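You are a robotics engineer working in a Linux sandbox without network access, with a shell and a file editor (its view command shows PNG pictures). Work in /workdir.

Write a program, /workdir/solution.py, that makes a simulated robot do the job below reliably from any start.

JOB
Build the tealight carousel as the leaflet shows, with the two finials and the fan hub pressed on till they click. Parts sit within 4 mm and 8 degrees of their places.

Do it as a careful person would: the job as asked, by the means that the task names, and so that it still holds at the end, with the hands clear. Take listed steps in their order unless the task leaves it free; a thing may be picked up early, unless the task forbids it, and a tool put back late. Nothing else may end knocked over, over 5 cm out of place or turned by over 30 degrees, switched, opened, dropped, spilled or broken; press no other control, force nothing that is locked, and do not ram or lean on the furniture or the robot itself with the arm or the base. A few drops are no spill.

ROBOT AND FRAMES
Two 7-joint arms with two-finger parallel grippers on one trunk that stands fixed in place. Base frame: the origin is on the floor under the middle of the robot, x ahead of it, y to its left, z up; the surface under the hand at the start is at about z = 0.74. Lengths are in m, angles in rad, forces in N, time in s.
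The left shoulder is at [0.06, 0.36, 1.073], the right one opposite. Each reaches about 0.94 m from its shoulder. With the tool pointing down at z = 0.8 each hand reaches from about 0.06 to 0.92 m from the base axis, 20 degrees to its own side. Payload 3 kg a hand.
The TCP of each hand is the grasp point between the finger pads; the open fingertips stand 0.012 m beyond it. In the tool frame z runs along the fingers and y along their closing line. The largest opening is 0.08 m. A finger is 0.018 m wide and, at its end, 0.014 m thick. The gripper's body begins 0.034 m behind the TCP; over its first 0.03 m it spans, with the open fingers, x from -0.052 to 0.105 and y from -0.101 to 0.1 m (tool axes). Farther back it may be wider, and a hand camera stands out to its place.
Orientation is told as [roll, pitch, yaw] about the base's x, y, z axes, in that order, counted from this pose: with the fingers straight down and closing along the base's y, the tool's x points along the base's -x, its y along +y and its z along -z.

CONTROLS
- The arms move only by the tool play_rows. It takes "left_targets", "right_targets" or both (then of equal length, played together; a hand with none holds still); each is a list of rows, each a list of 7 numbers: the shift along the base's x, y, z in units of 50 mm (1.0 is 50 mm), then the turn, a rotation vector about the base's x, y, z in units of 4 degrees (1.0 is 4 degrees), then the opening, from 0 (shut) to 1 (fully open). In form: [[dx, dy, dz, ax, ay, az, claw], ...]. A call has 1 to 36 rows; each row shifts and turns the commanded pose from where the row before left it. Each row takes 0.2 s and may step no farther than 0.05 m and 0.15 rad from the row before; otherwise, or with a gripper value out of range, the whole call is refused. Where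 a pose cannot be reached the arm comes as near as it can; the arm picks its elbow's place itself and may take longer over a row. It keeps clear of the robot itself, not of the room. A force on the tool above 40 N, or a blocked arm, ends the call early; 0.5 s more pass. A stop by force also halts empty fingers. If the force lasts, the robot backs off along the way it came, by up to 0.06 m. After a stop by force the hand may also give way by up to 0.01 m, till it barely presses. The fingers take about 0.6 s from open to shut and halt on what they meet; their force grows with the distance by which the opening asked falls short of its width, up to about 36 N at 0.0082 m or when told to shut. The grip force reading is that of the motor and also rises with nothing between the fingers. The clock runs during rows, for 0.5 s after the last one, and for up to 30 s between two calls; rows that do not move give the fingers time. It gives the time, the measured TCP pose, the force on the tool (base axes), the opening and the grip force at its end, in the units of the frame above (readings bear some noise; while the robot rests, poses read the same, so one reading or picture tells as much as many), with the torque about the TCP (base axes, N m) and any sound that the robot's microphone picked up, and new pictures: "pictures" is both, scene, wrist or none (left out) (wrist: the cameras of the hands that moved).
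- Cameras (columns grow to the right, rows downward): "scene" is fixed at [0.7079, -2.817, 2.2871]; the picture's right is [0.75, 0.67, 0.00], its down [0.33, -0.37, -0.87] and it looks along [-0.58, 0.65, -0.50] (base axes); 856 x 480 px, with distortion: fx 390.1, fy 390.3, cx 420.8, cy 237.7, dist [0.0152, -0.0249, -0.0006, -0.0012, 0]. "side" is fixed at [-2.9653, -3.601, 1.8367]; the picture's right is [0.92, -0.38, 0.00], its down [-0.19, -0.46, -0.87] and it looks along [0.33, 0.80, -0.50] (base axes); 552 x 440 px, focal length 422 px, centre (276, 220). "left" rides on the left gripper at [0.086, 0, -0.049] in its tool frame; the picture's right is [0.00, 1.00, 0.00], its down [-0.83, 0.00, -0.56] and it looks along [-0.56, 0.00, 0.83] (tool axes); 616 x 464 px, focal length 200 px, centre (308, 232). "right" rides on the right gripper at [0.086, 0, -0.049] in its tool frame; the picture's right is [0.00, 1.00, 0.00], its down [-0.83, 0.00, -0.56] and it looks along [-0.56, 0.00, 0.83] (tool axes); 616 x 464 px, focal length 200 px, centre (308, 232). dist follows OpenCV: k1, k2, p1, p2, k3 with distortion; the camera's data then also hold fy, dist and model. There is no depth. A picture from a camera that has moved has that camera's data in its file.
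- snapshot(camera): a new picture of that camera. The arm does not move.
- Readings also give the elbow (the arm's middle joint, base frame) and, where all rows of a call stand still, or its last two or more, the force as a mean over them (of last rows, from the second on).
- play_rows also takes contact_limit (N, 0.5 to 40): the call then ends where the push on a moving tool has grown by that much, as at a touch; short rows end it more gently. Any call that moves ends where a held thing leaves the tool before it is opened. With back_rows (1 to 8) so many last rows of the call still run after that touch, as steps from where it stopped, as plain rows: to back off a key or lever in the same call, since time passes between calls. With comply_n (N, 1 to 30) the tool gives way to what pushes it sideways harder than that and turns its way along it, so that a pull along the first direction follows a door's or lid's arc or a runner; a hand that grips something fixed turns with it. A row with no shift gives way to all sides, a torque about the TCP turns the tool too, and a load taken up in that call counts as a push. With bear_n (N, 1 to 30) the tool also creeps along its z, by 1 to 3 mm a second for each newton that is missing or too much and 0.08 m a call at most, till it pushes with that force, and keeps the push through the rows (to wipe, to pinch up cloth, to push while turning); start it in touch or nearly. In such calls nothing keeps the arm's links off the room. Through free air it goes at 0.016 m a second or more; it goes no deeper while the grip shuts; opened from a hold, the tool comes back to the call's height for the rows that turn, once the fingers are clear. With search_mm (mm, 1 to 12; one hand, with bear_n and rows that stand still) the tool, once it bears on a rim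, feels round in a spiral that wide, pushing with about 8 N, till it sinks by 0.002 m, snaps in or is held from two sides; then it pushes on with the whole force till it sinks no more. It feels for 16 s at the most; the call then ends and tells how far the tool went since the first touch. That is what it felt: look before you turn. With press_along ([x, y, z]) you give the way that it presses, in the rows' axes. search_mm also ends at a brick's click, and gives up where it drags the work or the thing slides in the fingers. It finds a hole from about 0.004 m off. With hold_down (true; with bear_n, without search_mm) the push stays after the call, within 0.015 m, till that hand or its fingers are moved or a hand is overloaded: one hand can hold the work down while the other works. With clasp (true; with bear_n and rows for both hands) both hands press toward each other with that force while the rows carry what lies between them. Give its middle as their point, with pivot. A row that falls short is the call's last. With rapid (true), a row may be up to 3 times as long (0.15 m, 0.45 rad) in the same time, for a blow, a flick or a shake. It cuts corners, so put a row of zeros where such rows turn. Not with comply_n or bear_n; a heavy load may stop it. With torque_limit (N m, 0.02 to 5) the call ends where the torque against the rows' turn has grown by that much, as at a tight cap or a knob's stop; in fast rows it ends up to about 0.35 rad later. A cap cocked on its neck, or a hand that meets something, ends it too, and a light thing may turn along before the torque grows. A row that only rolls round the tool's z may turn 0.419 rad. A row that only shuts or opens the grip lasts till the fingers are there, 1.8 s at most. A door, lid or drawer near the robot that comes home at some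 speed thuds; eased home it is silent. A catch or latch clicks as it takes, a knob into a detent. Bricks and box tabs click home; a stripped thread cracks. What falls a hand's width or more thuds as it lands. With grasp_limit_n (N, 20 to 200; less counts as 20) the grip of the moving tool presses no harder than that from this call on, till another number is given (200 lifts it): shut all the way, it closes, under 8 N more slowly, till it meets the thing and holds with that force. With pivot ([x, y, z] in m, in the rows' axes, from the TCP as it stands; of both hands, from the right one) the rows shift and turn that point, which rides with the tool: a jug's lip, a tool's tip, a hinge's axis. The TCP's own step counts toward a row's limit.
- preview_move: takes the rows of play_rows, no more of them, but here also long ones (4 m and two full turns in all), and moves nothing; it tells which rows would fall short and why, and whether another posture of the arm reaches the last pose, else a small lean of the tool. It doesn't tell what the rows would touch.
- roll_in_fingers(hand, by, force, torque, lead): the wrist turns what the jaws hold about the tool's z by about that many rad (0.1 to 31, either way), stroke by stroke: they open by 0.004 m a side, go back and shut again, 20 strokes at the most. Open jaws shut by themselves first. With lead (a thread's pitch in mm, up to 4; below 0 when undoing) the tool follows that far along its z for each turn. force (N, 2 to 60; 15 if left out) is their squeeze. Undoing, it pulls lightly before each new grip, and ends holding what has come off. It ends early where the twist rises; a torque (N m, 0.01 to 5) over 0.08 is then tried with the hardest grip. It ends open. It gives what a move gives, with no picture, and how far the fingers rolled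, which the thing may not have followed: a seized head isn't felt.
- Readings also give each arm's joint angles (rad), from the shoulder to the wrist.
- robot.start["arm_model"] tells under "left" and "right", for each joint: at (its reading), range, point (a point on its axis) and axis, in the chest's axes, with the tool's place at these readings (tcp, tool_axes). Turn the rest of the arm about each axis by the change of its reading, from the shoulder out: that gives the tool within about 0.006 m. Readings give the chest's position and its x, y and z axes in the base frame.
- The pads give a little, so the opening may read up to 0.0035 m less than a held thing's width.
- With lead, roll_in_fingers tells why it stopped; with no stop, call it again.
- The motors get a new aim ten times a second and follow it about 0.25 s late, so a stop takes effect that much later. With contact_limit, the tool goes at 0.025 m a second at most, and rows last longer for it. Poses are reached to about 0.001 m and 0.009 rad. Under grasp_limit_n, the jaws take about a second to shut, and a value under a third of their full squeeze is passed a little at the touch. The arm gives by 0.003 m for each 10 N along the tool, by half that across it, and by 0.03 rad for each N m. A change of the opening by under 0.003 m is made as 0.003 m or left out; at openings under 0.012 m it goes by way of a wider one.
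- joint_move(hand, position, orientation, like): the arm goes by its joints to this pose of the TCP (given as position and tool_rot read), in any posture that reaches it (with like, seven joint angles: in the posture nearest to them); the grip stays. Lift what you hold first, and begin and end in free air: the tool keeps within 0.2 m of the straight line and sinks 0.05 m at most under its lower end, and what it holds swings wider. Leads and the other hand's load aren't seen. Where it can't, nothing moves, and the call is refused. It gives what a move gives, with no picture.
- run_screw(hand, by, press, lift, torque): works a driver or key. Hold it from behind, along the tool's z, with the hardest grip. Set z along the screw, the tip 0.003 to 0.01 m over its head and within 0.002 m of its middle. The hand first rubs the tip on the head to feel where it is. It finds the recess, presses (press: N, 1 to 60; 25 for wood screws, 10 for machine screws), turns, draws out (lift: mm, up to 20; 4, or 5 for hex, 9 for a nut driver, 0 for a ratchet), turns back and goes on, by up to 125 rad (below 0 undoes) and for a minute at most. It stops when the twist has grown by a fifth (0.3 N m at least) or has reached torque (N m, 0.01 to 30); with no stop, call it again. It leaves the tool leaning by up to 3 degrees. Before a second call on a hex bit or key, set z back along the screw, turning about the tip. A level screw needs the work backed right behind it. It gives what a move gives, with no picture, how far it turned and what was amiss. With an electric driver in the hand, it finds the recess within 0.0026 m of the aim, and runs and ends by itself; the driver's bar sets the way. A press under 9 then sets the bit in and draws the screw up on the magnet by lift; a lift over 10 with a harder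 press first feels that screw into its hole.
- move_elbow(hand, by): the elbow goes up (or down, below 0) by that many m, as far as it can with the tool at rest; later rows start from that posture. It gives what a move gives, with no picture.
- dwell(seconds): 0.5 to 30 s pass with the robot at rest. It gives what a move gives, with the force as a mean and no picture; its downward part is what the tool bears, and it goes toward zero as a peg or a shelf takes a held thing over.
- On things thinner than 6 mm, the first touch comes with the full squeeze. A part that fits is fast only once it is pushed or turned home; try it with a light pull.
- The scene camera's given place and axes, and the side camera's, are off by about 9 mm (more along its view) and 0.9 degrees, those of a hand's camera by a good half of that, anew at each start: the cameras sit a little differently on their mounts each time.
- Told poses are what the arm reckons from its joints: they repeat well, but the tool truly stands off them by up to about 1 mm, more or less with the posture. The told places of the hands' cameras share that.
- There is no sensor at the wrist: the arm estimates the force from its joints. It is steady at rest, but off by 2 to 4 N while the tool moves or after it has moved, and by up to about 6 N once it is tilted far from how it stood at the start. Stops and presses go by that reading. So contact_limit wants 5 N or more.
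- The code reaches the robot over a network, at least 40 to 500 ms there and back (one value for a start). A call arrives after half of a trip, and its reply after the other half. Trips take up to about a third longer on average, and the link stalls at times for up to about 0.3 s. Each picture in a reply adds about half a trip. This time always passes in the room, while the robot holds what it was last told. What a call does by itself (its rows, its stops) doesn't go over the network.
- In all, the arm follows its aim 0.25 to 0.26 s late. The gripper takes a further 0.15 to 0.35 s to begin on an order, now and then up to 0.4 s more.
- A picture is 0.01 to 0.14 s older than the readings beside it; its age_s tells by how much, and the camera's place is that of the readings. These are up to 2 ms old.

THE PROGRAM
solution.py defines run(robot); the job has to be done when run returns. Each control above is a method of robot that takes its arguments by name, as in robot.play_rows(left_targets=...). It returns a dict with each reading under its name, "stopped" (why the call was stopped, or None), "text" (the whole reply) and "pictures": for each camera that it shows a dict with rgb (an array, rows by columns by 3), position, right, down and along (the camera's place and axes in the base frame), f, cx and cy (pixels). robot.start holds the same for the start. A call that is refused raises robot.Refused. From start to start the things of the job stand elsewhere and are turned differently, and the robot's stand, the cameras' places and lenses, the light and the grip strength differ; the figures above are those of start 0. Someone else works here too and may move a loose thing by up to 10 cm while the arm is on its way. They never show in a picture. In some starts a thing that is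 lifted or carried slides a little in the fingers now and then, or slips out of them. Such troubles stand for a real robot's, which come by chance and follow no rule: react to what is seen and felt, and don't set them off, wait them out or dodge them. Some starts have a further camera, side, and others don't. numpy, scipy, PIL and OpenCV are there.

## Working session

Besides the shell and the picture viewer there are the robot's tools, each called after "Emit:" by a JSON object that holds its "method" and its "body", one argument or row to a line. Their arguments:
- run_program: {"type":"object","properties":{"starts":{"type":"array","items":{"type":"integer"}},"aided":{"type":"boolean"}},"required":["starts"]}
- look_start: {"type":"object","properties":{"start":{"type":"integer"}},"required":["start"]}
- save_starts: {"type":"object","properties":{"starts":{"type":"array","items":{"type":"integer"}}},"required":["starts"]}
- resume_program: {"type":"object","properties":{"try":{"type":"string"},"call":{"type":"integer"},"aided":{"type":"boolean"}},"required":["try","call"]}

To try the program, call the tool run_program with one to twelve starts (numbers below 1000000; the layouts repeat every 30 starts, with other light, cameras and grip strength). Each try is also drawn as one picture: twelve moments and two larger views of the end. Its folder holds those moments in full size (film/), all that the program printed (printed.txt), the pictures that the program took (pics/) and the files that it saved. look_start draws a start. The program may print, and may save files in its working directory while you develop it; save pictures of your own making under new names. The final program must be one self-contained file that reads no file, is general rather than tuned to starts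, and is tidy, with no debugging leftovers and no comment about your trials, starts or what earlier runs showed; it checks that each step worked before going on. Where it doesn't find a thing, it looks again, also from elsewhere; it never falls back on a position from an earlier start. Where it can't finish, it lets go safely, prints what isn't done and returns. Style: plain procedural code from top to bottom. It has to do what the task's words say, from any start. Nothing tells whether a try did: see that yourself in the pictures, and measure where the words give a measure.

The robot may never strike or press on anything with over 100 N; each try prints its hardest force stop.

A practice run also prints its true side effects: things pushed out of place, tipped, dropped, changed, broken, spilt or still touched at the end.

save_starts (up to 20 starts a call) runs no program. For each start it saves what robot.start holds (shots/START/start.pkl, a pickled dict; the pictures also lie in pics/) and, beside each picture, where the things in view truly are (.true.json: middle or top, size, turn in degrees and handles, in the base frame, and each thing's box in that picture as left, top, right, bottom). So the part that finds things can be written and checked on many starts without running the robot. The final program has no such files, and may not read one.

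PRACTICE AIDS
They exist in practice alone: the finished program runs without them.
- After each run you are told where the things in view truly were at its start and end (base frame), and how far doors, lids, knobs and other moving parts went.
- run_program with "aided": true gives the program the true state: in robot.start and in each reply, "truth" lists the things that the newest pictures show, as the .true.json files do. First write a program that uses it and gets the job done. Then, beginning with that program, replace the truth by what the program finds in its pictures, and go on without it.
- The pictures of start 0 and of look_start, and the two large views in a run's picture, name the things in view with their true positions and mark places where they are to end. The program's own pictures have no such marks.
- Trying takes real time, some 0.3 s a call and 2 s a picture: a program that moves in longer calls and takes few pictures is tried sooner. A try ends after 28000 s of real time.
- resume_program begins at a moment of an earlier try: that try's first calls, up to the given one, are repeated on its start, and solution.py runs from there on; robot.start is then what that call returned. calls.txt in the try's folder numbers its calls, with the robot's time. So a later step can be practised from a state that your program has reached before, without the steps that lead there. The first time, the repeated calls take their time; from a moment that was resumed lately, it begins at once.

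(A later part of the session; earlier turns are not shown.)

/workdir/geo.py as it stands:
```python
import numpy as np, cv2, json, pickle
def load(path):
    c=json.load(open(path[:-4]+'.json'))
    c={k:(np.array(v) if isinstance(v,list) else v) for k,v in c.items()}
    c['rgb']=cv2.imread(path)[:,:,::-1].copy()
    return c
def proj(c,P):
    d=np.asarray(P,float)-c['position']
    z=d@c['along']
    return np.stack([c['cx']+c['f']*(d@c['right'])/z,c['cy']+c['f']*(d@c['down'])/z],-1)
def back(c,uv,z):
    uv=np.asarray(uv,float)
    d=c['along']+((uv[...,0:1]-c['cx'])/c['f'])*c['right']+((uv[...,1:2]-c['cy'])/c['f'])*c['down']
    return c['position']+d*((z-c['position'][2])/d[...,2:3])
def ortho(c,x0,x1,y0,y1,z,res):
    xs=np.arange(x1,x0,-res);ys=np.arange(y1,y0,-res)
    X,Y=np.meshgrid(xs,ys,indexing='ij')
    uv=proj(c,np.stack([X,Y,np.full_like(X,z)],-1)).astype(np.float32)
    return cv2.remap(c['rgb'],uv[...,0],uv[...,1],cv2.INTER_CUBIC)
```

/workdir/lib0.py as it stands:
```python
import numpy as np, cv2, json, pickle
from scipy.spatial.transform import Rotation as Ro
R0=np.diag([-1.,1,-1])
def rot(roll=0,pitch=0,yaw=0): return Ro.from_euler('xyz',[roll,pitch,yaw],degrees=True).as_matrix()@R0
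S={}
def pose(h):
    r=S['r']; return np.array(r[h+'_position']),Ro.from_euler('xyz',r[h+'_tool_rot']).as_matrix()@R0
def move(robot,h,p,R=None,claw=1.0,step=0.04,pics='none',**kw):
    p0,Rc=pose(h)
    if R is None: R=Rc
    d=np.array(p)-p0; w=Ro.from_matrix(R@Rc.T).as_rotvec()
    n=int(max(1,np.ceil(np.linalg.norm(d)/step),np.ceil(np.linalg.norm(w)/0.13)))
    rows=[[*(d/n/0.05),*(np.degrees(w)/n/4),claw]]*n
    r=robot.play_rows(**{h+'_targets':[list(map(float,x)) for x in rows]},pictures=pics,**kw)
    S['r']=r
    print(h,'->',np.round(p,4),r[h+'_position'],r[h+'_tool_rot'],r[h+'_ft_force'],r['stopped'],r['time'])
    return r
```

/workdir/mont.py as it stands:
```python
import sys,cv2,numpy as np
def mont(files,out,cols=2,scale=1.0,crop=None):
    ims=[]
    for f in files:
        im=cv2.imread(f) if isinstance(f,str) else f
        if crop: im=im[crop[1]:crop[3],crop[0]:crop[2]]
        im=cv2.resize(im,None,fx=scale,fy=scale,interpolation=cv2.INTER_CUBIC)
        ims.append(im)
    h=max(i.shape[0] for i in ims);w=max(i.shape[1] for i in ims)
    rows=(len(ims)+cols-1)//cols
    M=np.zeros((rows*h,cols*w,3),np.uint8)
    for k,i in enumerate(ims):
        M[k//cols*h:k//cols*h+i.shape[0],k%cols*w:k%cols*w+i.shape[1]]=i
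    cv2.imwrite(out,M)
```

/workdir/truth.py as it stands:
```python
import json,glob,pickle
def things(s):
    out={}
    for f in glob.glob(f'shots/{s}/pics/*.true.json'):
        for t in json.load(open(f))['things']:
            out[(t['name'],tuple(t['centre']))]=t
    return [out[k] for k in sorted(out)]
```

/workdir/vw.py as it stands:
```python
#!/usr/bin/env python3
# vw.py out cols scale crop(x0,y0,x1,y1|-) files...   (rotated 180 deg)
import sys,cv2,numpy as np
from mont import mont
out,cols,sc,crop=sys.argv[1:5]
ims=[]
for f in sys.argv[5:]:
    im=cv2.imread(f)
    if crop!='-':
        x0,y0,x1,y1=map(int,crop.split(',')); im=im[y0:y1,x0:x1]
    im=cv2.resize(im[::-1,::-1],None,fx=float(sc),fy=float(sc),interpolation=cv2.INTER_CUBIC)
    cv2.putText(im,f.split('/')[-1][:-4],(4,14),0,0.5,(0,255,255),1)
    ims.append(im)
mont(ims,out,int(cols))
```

View /workdir/v/a.png

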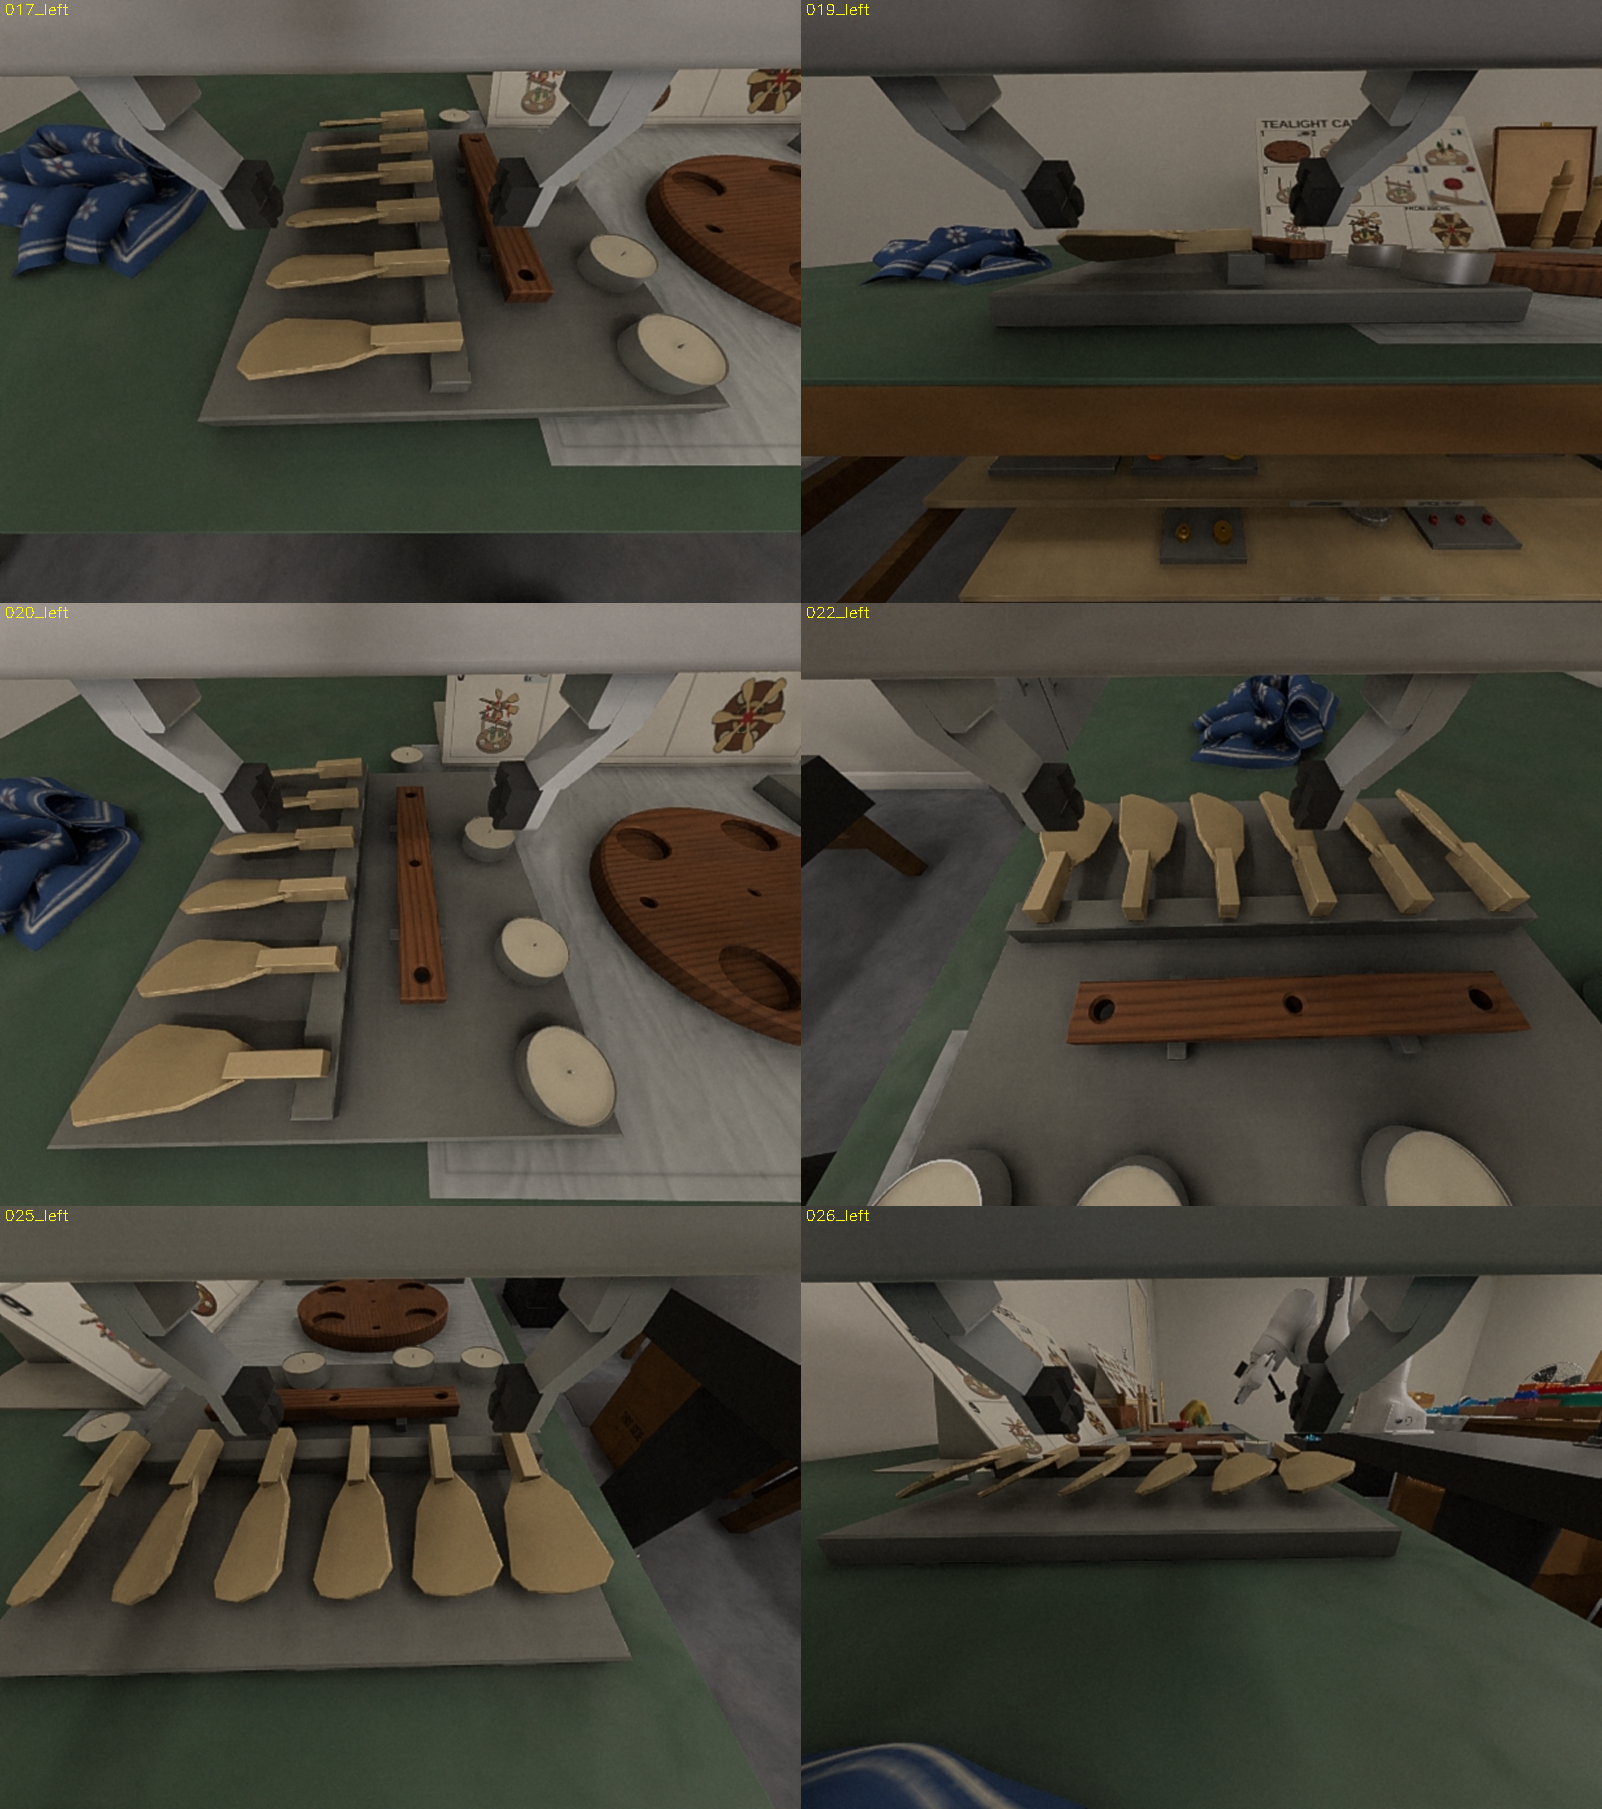

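```bash
cd /workdir
cat lib0.py > solution.py; cat >> solution.py <<'E'
def run(robot):
    S['r']=robot.start
    log=[]
    def mv(h,p,R,**k):
        r=move(robot,h,p,R,**k)
        for kk in r:
            if 'reach' in kk or 'short' in kk: print('   ',kk,r[kk])
        log.append(r)
    mv('left',[0.45,0.42,1.05],rot())
    for p,R in [([0.66,-0.04,0.96],rot()),([0.66,-0.04,0.96],rot(0,0,60)),([0.66,-0.04,0.96],rot(0,0,120)),([0.66,-0.04,0.96],rot(0,0,0)),([0.66,-0.04,0.96],rot(0,0,-60)),([0.6,-0.04,0.87],rot(0,0,0)),
       ([0.6,-0.04,0.9],rot(20,0,0)),([0.6,-0.04,0.9],rot(-20,0,0)),([0.62,-0.04,0.9],rot(0,20,0)),([0.62,-0.04,0.9],rot(0,-20,0))]:
        mv('right',p,R,pics='wrist')
    mv('right',[0.5,-0.3,1.05],rot())
    for p,R in [([0.66,0.04,0.96],rot()),([0.66,0.04,0.96],rot(0,0,60)),([0.66,0.04,0.96],rot(0,0,0)),([0.66,0.04,0.96],rot(0,0,-60)),([0.66,0.04,0.96],rot(0,0,-100)),([0.6,0.04,0.87],rot(0,0,0)),
       ([0.6,0.04,0.9],rot(20,0,0)),([0.6,0.04,0.9],rot(-20,0,0)),([0.62,0.04,0.9],rot(0,20,0)),([0.62,0.04,0.9],rot(0,-20,0))]:
        mv('left',p,R,pics='wrist')
    # look at right hand with left camera
    mv('left',[0.5,0.2,1.0],rot(0,0,-90))
    mv('left',[0.5,0.12,1.0],rot(0,-40,-90))
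    mv('right',[0.5,-0.2,0.97],rot())
    mv('right',[0.5,-0.14,0.97],rot())
    mv('left',[0.5,0.1,1.0],rot(0,-45,-90),pics='wrist')
    mv('right',[0.5,-0.1,0.97],rot(0,0,90))
    mv('left',[0.5,0.1,1.0],rot(0,-45,-90),pics='wrist')
    mv('right',[0.5,-0.1,0.97],rot(0,0,45),claw=0.0)
    mv('left',[0.5,0.1,1.0],rot(0,-45,-90),pics='wrist')
    pickle.dump(log,open('log.pkl','wb'))
E
```

```text
(no output)
```

Emit:
{"method": "run_program", "body": {
  "starts": [0],
  "aided": true
}}

```text
start 0: the program ran to its end; ended at 68 s after 31 calls; force stops 0; side effects: none; picture: runs/004_start0/film.png
truly, at the start (base frame, m): carousel base middle [0.631, -0.041, 0.75], turned -84.0 degrees; carousel turntable middle [0.72, -0.365, 0.817], turned -90.0 degrees; green wooden tree middle [0.598, -0.479, 0.768], turned 2.0 degrees; green wooden tree middle [0.603, -0.353, 0.778], turned -90.0 degrees; green wooden tree middle [0.603, -0.406, 0.778], turned -90.0 degrees; turned pillar middle [0.75, -0.207, 0.808], turned -90.0 degrees; turned pillar middle [0.75, -0.263, 0.808], turned -90.0 degrees; cross beam middle [0.645, 0.204, 0.772], turned 1.0 degrees; fan vane middle [0.523, 0.297, 0.775], turned 91.0 degrees; fan vane middle [0.571, 0.298, 0.775], turned 91.0 degrees; fan vane middle [0.619, 0.299, 0.775], turned 91.0 degrees; fan vane middle [0.667, 0.3, 0.775], turned 91.0 degrees; fan vane middle [0.715, 0.301, 0.775], turned 91.0 degrees; fan vane middle [0.763, 0.302, 0.775], turned 91.0 degrees; cream tealight middle [0.521, 0.137, 0.766], turned -14.0 degrees; cream tealight middle [0.583, 0.136, 0.766], turned 160.0 degrees
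truly, at the end (base frame, m): carousel base middle [0.631, -0.041, 0.75], turned -84.0 degrees; carousel turntable middle [0.72, -0.365, 0.817], turned -90.0 degrees; green wooden tree middle [0.598, -0.479, 0.768], turned 2.0 degrees; green wooden tree middle [0.603, -0.353, 0.778], turned -90.0 degrees; green wooden tree middle [0.603, -0.406, 0.778], turned -90.0 degrees; turned pillar middle [0.75, -0.207, 0.808], turned -90.0 degrees; turned pillar middle [0.75, -0.263, 0.808], turned -90.0 degrees; cross beam middle [0.645, 0.204, 0.772], turned 1.0 degrees; fan vane middle [0.523, 0.297, 0.775], turned 91.0 degrees; fan vane middle [0.571, 0.298, 0.775], turned 91.0 degrees; fan vane middle [0.619, 0.299, 0.775], turned 91.0 degrees; fan vane middle [0.667, 0.3, 0.775], turned 91.0 degrees; fan vane middle [0.715, 0.301, 0.775], turned 91.0 degrees; fan vane middle [0.763, 0.302, 0.775], turned 91.0 degrees; cream tealight middle [0.521, 0.137, 0.766], turned -14.0 degrees; cream tealight middle [0.583, 0.136, 0.766], turned 160.0 degrees
-> [ 0.6  -0.04  0.87] [0.5996, -0.0404, 0.8704] [0.0, 0.0, 0.007] [0.8, -0.7, 0.2] None 18.3
right -> [ 0.6  -0.04  0.9 ] [0.6, -0.0394, 0.8997] [0.346, 0.003, 0.0] [-0.8, 0.9, -0.6] None 19.8
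right -> [ 0.6  -0.04  0.9 ] [0.6004, -0.0409, 0.8999] [-0.342, -0.003, -0.002] [1.1, -1.4, 0.8] None 21.7
right -> [ 0.62 -0.04  0.9 ] [0.6197, -0.0393, 0.8998] [-0.004, 0.347, 0.0] [0.2, 1.0, -0.6] None 23.4
right -> [ 0.62 -0.04  0.9 ] [0.6194, -0.0401, 0.8993] [-0.001, -0.353, -0.002] [-0.6, 1.3, 0.4] None 25.4
right -> [ 0.5  -0.3   1.05] [0.5004, -0.3002, 1.0498] [0.005, 0.003, 0.002] [0.1, 0.4, -0.7] None 28.0
left -> [0.66 0.04 0.96] [0.6605, 0.0401, 0.9611] [0.003, 0.002, 0.0] [-0.4, 0.0, 1.7] None 31.1
left -> [0.66 0.04 0.96] [0.6592, 0.0396, 0.9598] [0.0, -0.005, 1.047] [-1.6, 1.6, 0.2] None 33.7
left -> [0.66 0.04 0.96] [0.661, 0.0404, 0.9591] [0.0, 0.002, 0.0] [-1.9, 0.1, -0.8] None 36.3
left -> [0.66 0.04 0.96] [0.6593, 0.0405, 0.9601] [-0.003, -0.002, -1.053] [0.7, -1.8, 0.2] None 38.9
left -> [0.66 0.04 0.96] [0.6602, 0.0397, 0.96] [-0.003, 0.002, -1.744] [-0.7, 1.7, 1.9] None 40.9
left -> [0.6  0.04 0.87] [0.6006, 0.0401, 0.8713] [0.002, 0.0, 0.005] [-0.6, 0.2, 2.1] None 44.5
left -> [0.6  0.04 0.9 ] [0.5992, 0.0398, 0.8992] [0.346, -0.002, 0.0] [-0.9, 0.1, -1.9] None 45.9
left -> [0.6  0.04 0.9 ] [0.5998, 0.0396, 0.9002] [-0.344, 0.002, -0.002] [-1.2, 0.8, 1.7] None 47.9
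left -> [0.62 0.04 0.9 ] [0.6197, 0.0407, 0.9002] [-0.003, 0.349, 0.002] [1.2, 0.5, 2.3] None 49.5
left -> [0.62 0.04 0.9 ] [0.6198, 0.0401, 0.9003] [0.003, -0.351, -0.001] [0.5, 0.3, 2.2] None 51.5
left -> [0.5 0.2 1. ] [0.5003, 0.1997, 1.0003] [0.0, 0.0, -1.574] [0.4, -1.7, -0.7] None 54.9
left -> [0.5  0.12 1.  ] [0.5006, 0.1195, 1.0] [0.002, -0.702, -1.571] [-1.2, 0.8, 2.0] None 56.8
right -> [ 0.5  -0.2   0.97] [0.4995, -0.1999, 0.9705] [-0.003, -0.002, -0.002] [0.6, -0.3, 0.5] None 58.4
right -> [ 0.5  -0.14  0.97] [0.5005, -0.1406, 0.9689] [0.0, 0.002, 0.002] [-1.1, -0.6, -0.8] None 59.5
left -> [0.5 0.1 1. ] [0.5004, 0.0999, 1.0] [-0.009, -0.779, -1.562] [-2.1, 0.2, 3.1] None 60.5
right -> [ 0.5  -0.1   0.97] [0.5001, -0.0998, 0.9707] [0.001, 0.002, 1.576] [-0.2, -0.4, 0.6] None 63.8
left -> [0.5 0.1 1. ] [0.4993, 0.1002, 0.9996] [0.005, -0.79, -1.58] [-0.4, 0.2, 1.5] None 64.7
right -> [ 0.5  -0.1   0.97] [0.5004, -0.1005, 0.9699] [0.0, 0.0, 0.782] [-0.1, -0.1, 0.4] None 66.9
left -> [0.5 0.1 1. ] [0.5001, 0.0994, 1.0] [-0.003, -0.784, -1.564] [-0.9, -0.2, 3.6] None 67.8
```

```bash
cd /workdir; ls runs; ls runs/*/ | head -30
```

```text
003_start0
004_start0
runs/003_start0/:
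calls.txt
film
film.png
pics
printed.txt
solution.py

runs/004_start0/:
calls.txt
film
film.png
log.pkl
pics
printed.txt
solution.py
```

```bash
cd /workdir; P=runs/004_start0/pics; F=$(ls $P/*left.png | tail -3); ./vw.py v/a.png 3 1.5 130,150,480,464 $F; cat > ba.py <<'E'
import pickle,sys,numpy as np,cv2
from scipy.spatial.transform import Rotation as Ro
from scipy.optimize import least_squares
np.set_printoptions(precision=4,suppress=True,linewidth=150)
R0=np.diag([-1.,1,-1])
log=pickle.load(open(sys.argv[1],'rb'))
for h in ('right','left'):
    V=[r for r in log if h in r['pictures']][:10]
    for r in V:
        R=Ro.from_euler('xyz',r[h+'_tool_rot']).as_matrix()@R0
        c=r['pictures'][h]; C=np.array([c['right'],c['down'],c['along']]).T
        print(h,(R.T@(c['position']-r[h+'_position']))*1000,(R.T@C)[:,2],(R.T@C)[:,0],c['age_s'],r[h+'_tool_rot'])
E
python3 ba.py runs/004_start0/log.pkl
```

```text
right [ 85.3976  -0.4975 -48.7284] [-0.563   0.001   0.8265] [ 0.0014  1.     -0.0001] 0.042 [-0.002, 0.002, 0.0]
right [ 86.2637  -0.7923 -48.5046] [-0.562   0.0007  0.8271] [ 0.0004  1.     -0.0006] 0.013 [0.005, 0.0, 1.049]
right [ 86.8054  -0.4011 -48.9725] [-0.5616  0.0017  0.8273] [ 0.0013  1.     -0.0012] 0.015 [-0.004, -0.002, 2.098]
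right [ 85.3954  -0.6904 -48.5082] [-0.5625 -0.0004  0.8268] [0.0011 1.     0.0012] 0.025 [0.009, 0.0, -0.005]
right [ 85.0992   0.1283 -48.7016] [-0.5618  0.0011  0.8272] [ 0.0016  1.     -0.0003] 0.04 [-0.006, 0.0, -1.047]
right [ 85.7091  -1.0001 -48.5   ] [-0.5619  0.0012  0.8272] [ 0.001   1.     -0.0008] 0.021 [0.0, 0.0, 0.007]
right [ 85.3376  -0.8552 -48.9342] [-0.5613  0.0012  0.8277] [ 0.0012  1.     -0.0006] 0.023 [0.346, 0.003, 0.0]
right [ 85.6939  -0.9051 -48.248 ] [-0.5634  0.0005  0.8263] [0.0016 1.     0.0006] 0.04 [-0.342, -0.003, -0.002]
right [ 85.5372  -0.8957 -48.9237] [-0.5612  0.0011  0.8277] [ 0.0015  1.     -0.0004] 0.022 [-0.004, 0.347, 0.0]
right [ 85.8961  -0.8434 -48.5909] [-0.5614  0.0009  0.8275] [ 0.0015  1.     -0.0001] 0.015 [-0.001, -0.353, -0.002]
left [ 86.1998   0.5495 -49.8263] [-0.5623  0.0009  0.827 ] [ 0.0011  1.     -0.0004] 0.019 [0.003, 0.002, 0.0]
left [ 85.5611   0.2087 -49.8284] [-0.5623  0.0007  0.8269] [ 0.0013  1.     -0.    ] 0.03 [0.0, -0.005, 1.047]
left [ 86.2998   0.7    -49.8275] [-0.5623  0.001   0.827 ] [ 0.0009  1.     -0.0006] 0.042 [0.0, 0.002, 0.0]
left [ 86.6881   0.0312 -49.7738] [-0.5611  0.0006  0.8277] [0.0026 1.     0.0011] 0.023 [-0.003, -0.002, -1.053]
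left [ 86.8244   0.0068 -49.8267] [-0.5625  0.0004  0.8268] [0.002 1.    0.001] 0.017 [-0.003, 0.002, -1.744]
left [ 86.1989   0.5304 -49.699 ] [-0.5614 -0.0004  0.8276] [0.0007 1.     0.001 ] 0.039 [0.002, 0.0, 0.005]
left [ 86.2062   1.1606 -49.5132] [-0.5612  0.0004  0.8277] [0.0011 1.     0.0002] 0.044 [0.346, -0.002, 0.0]
left [ 86.2281  -0.0184 -49.9477] [-0.5628  0.0019  0.8266] [ 0.0022  1.     -0.0009] 0.028 [-0.344, 0.002, -0.002]
left [ 86.5137   0.6795 -49.7151] [-0.5612 -0.      0.8277] [0.0011 1.     0.0008] 0.019 [-0.003, 0.349, 0.002]
left [ 85.8046   0.651  -49.5205] [-0.5617  0.0017  0.8274] [ 0.0013  1.     -0.0011] 0.023 [0.003, -0.351, -0.001]
```

View /workdir/v/a.png

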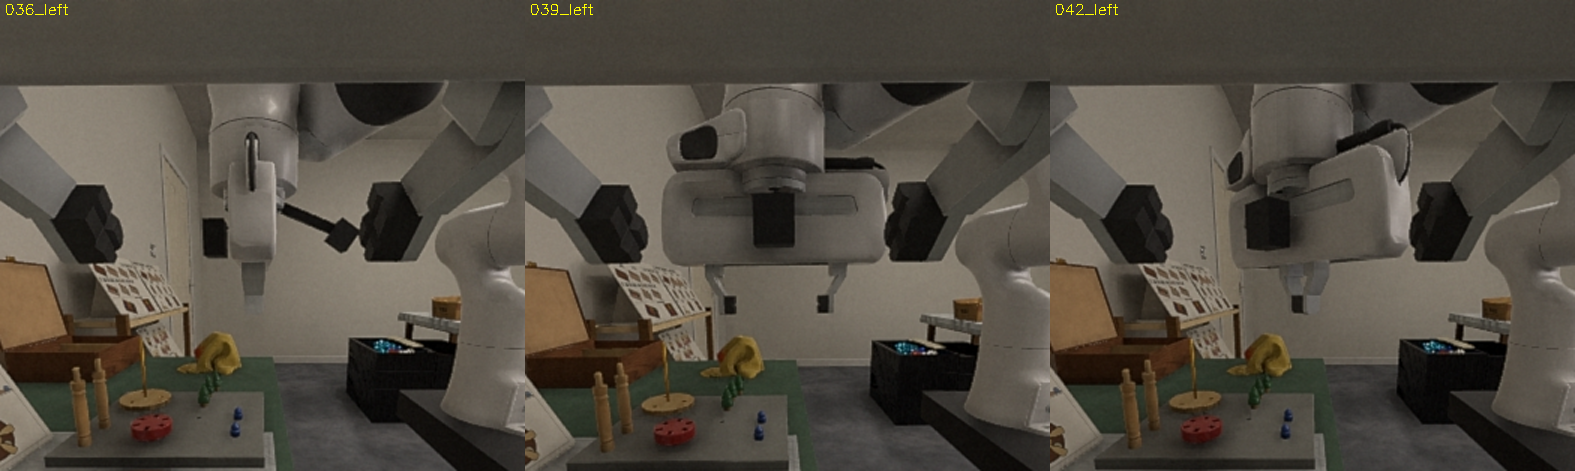

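```bash
cd /workdir; cat > ba.py <<'E'
import pickle,sys,numpy as np,cv2,time
from scipy.spatial.transform import Rotation as Ro
from scipy.optimize import least_squares
np.set_printoptions(precision=3,suppress=True,linewidth=150)
R0=np.diag([-1.,1,-1])
log=pickle.load(open(sys.argv[1],'rb'))
sys.path.insert(0,'.')
from geo import *
al=np.array([-0.5622,0,0.8270]);al/=np.linalg.norm(al);ri=np.array([0,1.,0]);MC=np.array([ri,np.cross(al,ri),al]).T
MP=np.array([0.086,0,-0.049])
def orthon(C):
    u,s,v=np.linalg.svd(C);return u@v
def cam(r,h,mode,x):
    c=r['pictures'][h]
    if mode=='tool':
        R=Ro.from_euler('xyz',r[h+'_tool_rot']).as_matrix()@R0; p=r[h+'_position']+R@MP; C=R@MC
    else:
        C=orthon(np.array([c['right'],c['down'],c['along']]).T);R=C@MC.T
        p=c['position'] if mode=='cam' else r[h+'_position']+R@MP
    p=p+R@x[:3]; C=C@Ro.from_rotvec(x[3:6]).as_matrix()
    return dict(position=p,right=C[:,0],down=C[:,1],along=C[:,2],f=c['f']*(1+x[6]),cx=c['cx']+x[7],cy=c['cy']+x[8],rgb=c['rgb'])
def holes(c,ctr,yaw):
    # dark holes on the base: centre + two pillar holes, recesses by LK not used
    pass
# dense patches on the base top (wood grain, holes) and mat: match in ortho views
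for h in ('right','left'):
    V=[r for r in log if h in r['pictures']][:10]
    x=np.zeros(9)
    res=0.0008; x1,y1=0.80,0.22
    for it in range(3):
        obs=[]
        for z,mask_fn in ((0.76,lambda X,Y:np.hypot(X-0.631,Y+0.041)<0.09),(0.758,lambda X,Y:0*X>1),(0.74,lambda X,Y:(np.hypot(X-0.631,Y+0.041)>0.125)&(np.abs(Y+0.04)<0.11)&(X>0.5)&(X<0.78))):
            O=[cv2.cvtColor(ortho(cam(r,h,'cam',x),0.46,x1,-0.3,y1,z,res),cv2.COLOR_RGB2GRAY) for r in V]
            O=[np.clip(128+400*(cv2.GaussianBlur(o.astype('f4'),(0,0),1.2)/(cv2.GaussianBlur(o.astype('f4'),(0,0),8)+1)-1),0,255).astype('u1') for o in O]
            I,J=np.indices(O[0].shape); m=mask_fn(x1-I*res,y1-J*res)
            if not m.any(): continue
            p0=cv2.goodFeaturesToTrack(O[0],60,0.02,8,mask=m.astype('u1'),blockSize=9)
            U=np.full((len(p0),len(V),2),np.nan)
            for k,o in enumerate(O):
                p1,ok,err=cv2.calcOpticalFlowPyrLK(O[0],o,p0,None,winSize=(21,21),maxLevel=2 if it==0 else 0)
                for n in range(len(p0)):
                    a=cv2.getRectSubPix(O[0],(21,21),tuple(p0[n,0].tolist()));b=cv2.getRectSubPix(o,(21,21),tuple(p1[n,0].tolist()))
                    if ok[n] and b.std()>1 and np.corrcoef(a.ravel(),b.ravel())[0,1]>0.8:
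                        U[n,k]=proj(cam(V[k],h,'cam',x),[x1-p1[n,0,1]*res,y1-p1[n,0,0]*res,z])
            U=U[np.isfinite(U[...,0]).sum(1)>=4]; obs.append((z,U))
        def resid(v,mode,free):
            xx=np.zeros(9);xx[:free]=v[:free];out=[]
            cs=[cam(r,h,mode,xx) for r in V]
            for z,U in obs:
                P=np.stack([back(c,U[:,k],z+v[-1])[:,:2] for k,c in enumerate(cs)],1)
                d=P-np.nanmean(P,1,keepdims=True); out.append(d[np.isfinite(d)])
            return np.concatenate(out)*1000
        for mode,free in (('cam',6),) if it<2 else (('cam',6),('mix',6),('tool',6),('cam',7),('cam',9),('mix',9)):
            s=least_squares(resid,np.r_[x[:free],0],args=(mode,free),loss='soft_l1',f_scale=0.2,x_scale=np.r_[[1e-3]*7,1,1][:free].tolist()+[1e-3])
            if it==2:
                print(h,mode,free,'n',len(s.fun),'med',np.median(np.abs(s.fun)).round(3),'t',s.x[:3]*1000,'r',np.degrees(s.x[3:6]),s.x[6:-1],'dz',s.x[-1]*1000)
                xx=np.zeros(9);xx[:free]=s.x[:free]
                if free==6: pickle.dump(xx,open(f'cal0_{h}_{mode}.pkl','wb'))
            elif mode=='cam': x[:6]=s.x[:6]
E
python3 ba.py runs/004_start0/log.pkl
```

```text
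right cam 6 n 1840 med 0.254 t [-7.608  1.391  7.768] r [ 0.11   0.152 -0.138] [] dz -0.6061789660843664
right mix 6 n 1840 med 0.24 t [-7.586  1.172  8.205] r [ 0.063  0.183 -0.085] [] dz -0.034338226681845864
right tool 6 n 1840 med 0.228 t [-7.592  1.156  8.481] r [ 0.057  0.225 -0.134] [] dz -0.12142838451798829
right cam 7 n 1840 med 0.251 t [-7.938  1.383  8.126] r [ 0.116  0.154 -0.137] [-0.002] dz -0.5126133556358304
right cam 9 n 1840 med 0.251 t [-7.945  1.214  8.614] r [ 0.182  0.043 -0.146] [-0.004 -0.554 -0.476] dz -0.5289895008752763
right mix 9 n 1840 med 0.232 t [-7.733  0.927  8.792] r [ 0.13   0.036 -0.099] [-0.003 -0.754 -0.457] dz 0.01424831288887589
left cam 6 n 1568 med 0.232 t [-4.583 -5.907 -3.827] r [0.061 0.43  0.315] [] dz -0.5663263428915534
left mix 6 n 1568 med 0.242 t [-4.429 -5.653 -3.259] r [0.055 0.382 0.362] [] dz -1.698780416397257
left tool 6 n 1568 med 0.268 t [-4.42  -5.443 -3.297] r [0.04  0.323 0.4  ] [] dz -1.5790026142953355
left cam 7 n 1568 med 0.238 t [-4.996 -5.933 -3.436] r [0.077 0.438 0.32 ] [-0.003] dz -0.4679974457916449
left cam 9 n 1568 med 0.234 t [-5.188 -6.235 -2.698] r [0.102 0.301 0.308] [-0.005 -0.731 -0.27 ] dz -0.5305446974826484
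left mix 9 n 1568 med 0.233 t [-5.154 -6.015 -1.837] r [0.15  0.266 0.36 ] [-0.006 -0.697 -0.523] dz -1.6382486630010853
```

```bash
cd /workdir; cat lib0.py > solution.py; cat >> solution.py <<'E'
def run(robot):
    S['r']=robot.start
    def show(tag,r,h='right'):
        S['r']=r; print(tag,r[h+'_position'],r[h+'_tool_rot'],r[h+'_ft_force'],r['time'],r['stopped'])
    tgt=[0.6,-0.1,0.95]
    move(robot,'right',tgt,rot(0,0,30))
    for i in range(3): show('dwell',robot.dwell(seconds=0.5))
    for i in range(3): show('zero',robot.play_rows(right_targets=[[0,0,0,0,0,0,1]],pictures='none'))
    for i in range(4): move(robot,'right',tgt,rot(0,0,30))
    for i in range(8): show('+0.2mm x',robot.play_rows(right_targets=[[0.004,0,0,0,0,0,1]],pictures='none'))
    for i in range(8): show('-0.2mm x',robot.play_rows(right_targets=[[-0.004,0,0,0,0,0,1]],pictures='none'))
    for i in range(5): show('-10mm z',robot.play_rows(right_targets=[[0,0,-0.1,0,0,0,1]]*2,pictures='none'))
    for i in range(4): show('-10mm z slow+settle',robot.play_rows(right_targets=[[0,0,-0.04,0,0,0,1]]*5+[[0,0,0,0,0,0,1]]*3,pictures='none'))
    for d in ([1,0,0],[-1,0,0],[0,1,0],[0,-1,0]):
        show('40mm settle',robot.play_rows(right_targets=[[*(0.8*np.array(d)).tolist(),0,0,0,1]]+[[0,0,0,0,0,0,1]]*3,pictures='none'))
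    r=robot.snapshot(camera='right'); print(r.keys(), r['text'][:300])
    r=robot.preview_move(right_targets=[[4,4,0,0,0,0,1]]); print(r['text'], r.keys())
E
```

```text
(no output)
```

Emit:
{"method": "run_program", "body": {
  "starts": [0],
  "aided": true
}}

```text
start 0: the program ran to its end; ended at 48 s after 42 calls; force stops 0; side effects: none; picture: runs/005_start0/film.png
truly, at the start (base frame, m): carousel base middle [0.631, -0.041, 0.75], turned -84.0 degrees; carousel turntable middle [0.72, -0.365, 0.817], turned -90.0 degrees; green wooden tree middle [0.598, -0.479, 0.768], turned 2.0 degrees; green wooden tree middle [0.603, -0.353, 0.778], turned -90.0 degrees; green wooden tree middle [0.603, -0.406, 0.778], turned -90.0 degrees; turned pillar middle [0.75, -0.207, 0.808], turned -90.0 degrees; turned pillar middle [0.75, -0.263, 0.808], turned -90.0 degrees; cross beam middle [0.645, 0.204, 0.772], turned 1.0 degrees; fan vane middle [0.523, 0.297, 0.775], turned 91.0 degrees; fan vane middle [0.571, 0.298, 0.775], turned 91.0 degrees; fan vane middle [0.619, 0.299, 0.775], turned 91.0 degrees; fan vane middle [0.667, 0.3, 0.775], turned 91.0 degrees; fan vane middle [0.715, 0.301, 0.775], turned 91.0 degrees; fan vane middle [0.763, 0.302, 0.775], turned 91.0 degrees; cream tealight middle [0.521, 0.137, 0.766], turned -14.0 degrees; cream tealight middle [0.583, 0.136, 0.766], turned 160.0 degrees
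truly, at the end (base frame, m): carousel base middle [0.631, -0.041, 0.75], turned -84.0 degrees; carousel turntable middle [0.72, -0.365, 0.817], turned -90.0 degrees; green wooden tree middle [0.598, -0.479, 0.768], turned 2.0 degrees; green wooden tree middle [0.603, -0.353, 0.778], turned -90.0 degrees; green wooden tree middle [0.603, -0.406, 0.778], turned -90.0 degrees; turned pillar middle [0.75, -0.207, 0.808], turned -90.0 degrees; turned pillar middle [0.75, -0.263, 0.808], turned -90.0 degrees; cross beam middle [0.645, 0.204, 0.772], turned 1.0 degrees; fan vane middle [0.523, 0.297, 0.775], turned 91.0 degrees; fan vane middle [0.571, 0.298, 0.775], turned 91.0 degrees; fan vane middle [0.619, 0.299, 0.775], turned 91.0 degrees; fan vane middle [0.667, 0.3, 0.775], turned 91.0 degrees; fan vane middle [0.715, 0.301, 0.775], turned 91.0 degrees; fan vane middle [0.763, 0.302, 0.775], turned 91.0 degrees; cream tealight middle [0.521, 0.137, 0.766], turned -14.0 degrees; cream tealight middle [0.583, 0.136, 0.766], turned 160.0 degrees
-0.2, -0.1, 0.5] 15.4 None
+0.2mm x [0.6004, -0.0998, 0.9496] [-0.005, -0.003, 0.522] [0.0, -0.1, 0.4] 16.3 None
+0.2mm x [0.6009, -0.1008, 0.9499] [-0.005, -0.003, 0.522] [0.1, -0.2, 0.5] 17.2 None
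+0.2mm x [0.6009, -0.1007, 0.9499] [-0.005, -0.003, 0.522] [0.2, -0.1, 0.6] 18.1 None
+0.2mm x [0.6016, -0.0999, 0.9496] [-0.005, -0.003, 0.522] [-0.2, -0.6, 0.4] 19.1 None
-0.2mm x [0.6017, -0.0999, 0.9497] [-0.005, -0.003, 0.522] [-0.2, -0.6, 0.3] 20.0 None
-0.2mm x [0.6013, -0.1003, 0.9496] [-0.005, -0.003, 0.522] [-0.1, -0.5, 0.0] 20.9 None
-0.2mm x [0.6012, -0.1002, 0.9496] [-0.005, -0.003, 0.522] [-0.2, -0.5, 0.3] 21.8 None
-0.2mm x [0.6012, -0.1002, 0.9496] [-0.005, -0.003, 0.522] [-0.5, -0.4, 0.2] 22.8 None
-0.2mm x [0.5997, -0.1003, 0.9495] [-0.005, -0.003, 0.522] [0.2, -0.3, 0.2] 23.7 None
-0.2mm x [0.6005, -0.1004, 0.9493] [-0.005, -0.003, 0.522] [0.3, -0.7, -0.2] 24.6 None
-0.2mm x [0.6005, -0.1004, 0.9493] [-0.005, -0.003, 0.522] [0.4, -0.8, -0.2] 25.5 None
-0.2mm x [0.6005, -0.1004, 0.9493] [-0.005, -0.003, 0.522] [0.3, -0.9, 0.0] 26.4 None
-10mm z [0.5999, -0.0996, 0.9398] [-0.005, -0.003, 0.522] [0.7, -1.2, 0.8] 27.5 None
-10mm z [0.5996, -0.0998, 0.9301] [-0.005, -0.003, 0.522] [1.0, -0.1, 0.2] 28.6 None
-10mm z [0.6002, -0.0998, 0.9194] [-0.005, -0.002, 0.522] [0.3, 0.4, 0.7] 29.7 None
-10mm z [0.6, -0.1, 0.9096] [-0.005, -0.003, 0.522] [0.0, 0.3, 1.2] 30.8 None
-10mm z [0.6, -0.1, 0.8992] [-0.005, -0.002, 0.522] [-1.1, -0.2, 1.8] 31.9 None
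-10mm z slow+settle [0.6, -0.1001, 0.8893] [-0.005, -0.003, 0.522] [-0.4, -0.7, 0.8] 34.2 None
-10mm z slow+settle [0.5999, -0.1001, 0.8794] [-0.005, -0.003, 0.522] [-0.1, -0.5, 0.9] 36.6 None
-10mm z slow+settle [0.5997, -0.1001, 0.8695] [-0.005, -0.003, 0.522] [0.1, -0.3, 0.9] 38.9 None
-10mm z slow+settle [0.6001, -0.1, 0.8598] [-0.005, -0.003, 0.522] [0.1, 0.4, 1.1] 41.2 None
40mm settle [0.6403, -0.1002, 0.8596] [-0.005, -0.003, 0.522] [-0.2, -0.6, 0.3] 42.7 None
40mm settle [0.6001, -0.1001, 0.8595] [-0.004, 0.0, 0.522] [-0.2, -0.2, 0.4] 44.2 None
40mm settle [0.6005, -0.06, 0.8593] [-0.004, 0.0, 0.522] [0.7, -0.6, 1.0] 45.6 None
40mm settle [0.6, -0.0999, 0.8594] [-0.004, 0.0, 0.522] [1.1, -0.2, 0.9] 47.1 None
dict_keys(['stopped', 'text', 'taken', 'truth', 'pictures']) taken
right hand would fall short: row 1 (row 1: the arm is stretched; short by 0.066 m and 0.0 rad; no clear posture reaches the last pose from here) dict_keys(['stopped', 'text', 'right hand would fall short', 'truth', 'pictures'])
```

```bash
cd /workdir; head -36 runs/005_start0/printed.txt
```

```text
right -> [ 0.6  -0.1   0.95] [0.5997, -0.1, 0.9499] [0.003, 0.0, 0.524] [-0.1, 0.6, 0.0] None 1.8
dwell [0.5996, -0.1003, 0.9502] [0.004, -0.002, 0.522] [0.1, 0.6, 0.0] 3.1 None
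dwell [0.5996, -0.1003, 0.9502] [0.004, -0.002, 0.522] [0.1, 0.5, 0.0] 4.3 None
dwell [0.5996, -0.1003, 0.9502] [0.004, -0.002, 0.522] [0.1, 0.5, -0.1] 5.5 None
zero [0.5996, -0.1003, 0.9502] [0.004, -0.002, 0.522] [0.0, 0.3, -0.2] 6.4 None
zero [0.5996, -0.1004, 0.9502] [0.004, -0.002, 0.522] [0.1, 0.4, -0.2] 7.3 None
zero [0.5996, -0.1003, 0.9502] [0.004, -0.002, 0.522] [0.1, 0.5, -0.2] 8.2 None
right -> [ 0.6  -0.1   0.95] [0.6001, -0.0993, 0.9502] [-0.005, -0.004, 0.522] [-0.1, -0.2, -0.2] None 9.1
right -> [ 0.6  -0.1   0.95] [0.5995, -0.1003, 0.949] [0.001, 0.007, 0.531] [-0.3, -0.2, 0.0] None 10.0
right -> [ 0.6  -0.1   0.95] [0.6005, -0.1002, 0.9509] [0.004, -0.002, 0.522] [-0.5, -0.7, 0.2] None 10.9
right -> [ 0.6  -0.1   0.95] [0.6, -0.1001, 0.9494] [-0.005, -0.002, 0.522] [0.1, -0.3, 0.4] None 11.8
+0.2mm x [0.5999, -0.1001, 0.9494] [-0.005, -0.003, 0.522] [0.1, -0.1, 0.7] 12.7 None
+0.2mm x [0.5999, -0.1001, 0.9494] [-0.005, -0.003, 0.522] [0.1, -0.2, 0.6] 13.6 None
+0.2mm x [0.5999, -0.1001, 0.9494] [-0.005, -0.003, 0.522] [0.0, -0.3, 0.6] 14.5 None
+0.2mm x [0.6003, -0.0997, 0.9494] [-0.005, -0.002, 0.522] [-0.2, -0.1, 0.5] 15.4 None
+0.2mm x [0.6004, -0.0998, 0.9496] [-0.005, -0.003, 0.522] [0.0, -0.1, 0.4] 16.3 None
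+0.2mm x [0.6009, -0.1008, 0.9499] [-0.005, -0.003, 0.522] [0.1, -0.2, 0.5] 17.2 None
+0.2mm x [0.6009, -0.1007, 0.9499] [-0.005, -0.003, 0.522] [0.2, -0.1, 0.6] 18.1 None
+0.2mm x [0.6016, -0.0999, 0.9496] [-0.005, -0.003, 0.522] [-0.2, -0.6, 0.4] 19.1 None
-0.2mm x [0.6017, -0.0999, 0.9497] [-0.005, -0.003, 0.522] [-0.2, -0.6, 0.3] 20.0 None
-0.2mm x [0.6013, -0.1003, 0.9496] [-0.005, -0.003, 0.522] [-0.1, -0.5, 0.0] 20.9 None
-0.2mm x [0.6012, -0.1002, 0.9496] [-0.005, -0.003, 0.522] [-0.2, -0.5, 0.3] 21.8 None
-0.2mm x [0.6012, -0.1002, 0.9496] [-0.005, -0.003, 0.522] [-0.5, -0.4, 0.2] 22.8 None
-0.2mm x [0.5997, -0.1003, 0.9495] [-0.005, -0.003, 0.522] [0.2, -0.3, 0.2] 23.7 None
-0.2mm x [0.6005, -0.1004, 0.9493] [-0.005, -0.003, 0.522] [0.3, -0.7, -0.2] 24.6 None
-0.2mm x [0.6005, -0.1004, 0.9493] [-0.005, -0.003, 0.522] [0.4, -0.8, -0.2] 25.5 None
-0.2mm x [0.6005, -0.1004, 0.9493] [-0.005, -0.003, 0.522] [0.3, -0.9, 0.0] 26.4 None
-10mm z [0.5999, -0.0996, 0.9398] [-0.005, -0.003, 0.522] [0.7, -1.2, 0.8] 27.5 None
-10mm z [0.5996, -0.0998, 0.9301] [-0.005, -0.003, 0.522] [1.0, -0.1, 0.2] 28.6 None
-10mm z [0.6002, -0.0998, 0.9194] [-0.005, -0.002, 0.522] [0.3, 0.4, 0.7] 29.7 None
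-10mm z [0.6, -0.1, 0.9096] [-0.005, -0.003, 0.522] [0.0, 0.3, 1.2] 30.8 None
-10mm z [0.6, -0.1, 0.8992] [-0.005, -0.002, 0.522] [-1.1, -0.2, 1.8] 31.9 None
-10mm z slow+settle [0.6, -0.1001, 0.8893] [-0.005, -0.003, 0.522] [-0.4, -0.7, 0.8] 34.2 None
-10mm z slow+settle [0.5999, -0.1001, 0.8794] [-0.005, -0.003, 0.522] [-0.1, -0.5, 0.9] 36.6 None
-10mm z slow+settle [0.5997, -0.1001, 0.8695] [-0.005, -0.003, 0.522] [0.1, -0.3, 0.9] 38.9 None
-10mm z slow+settle [0.6001, -0.1, 0.8598] [-0.005, -0.003, 0.522] [0.1, 0.4, 1.1] 41.2 None
```

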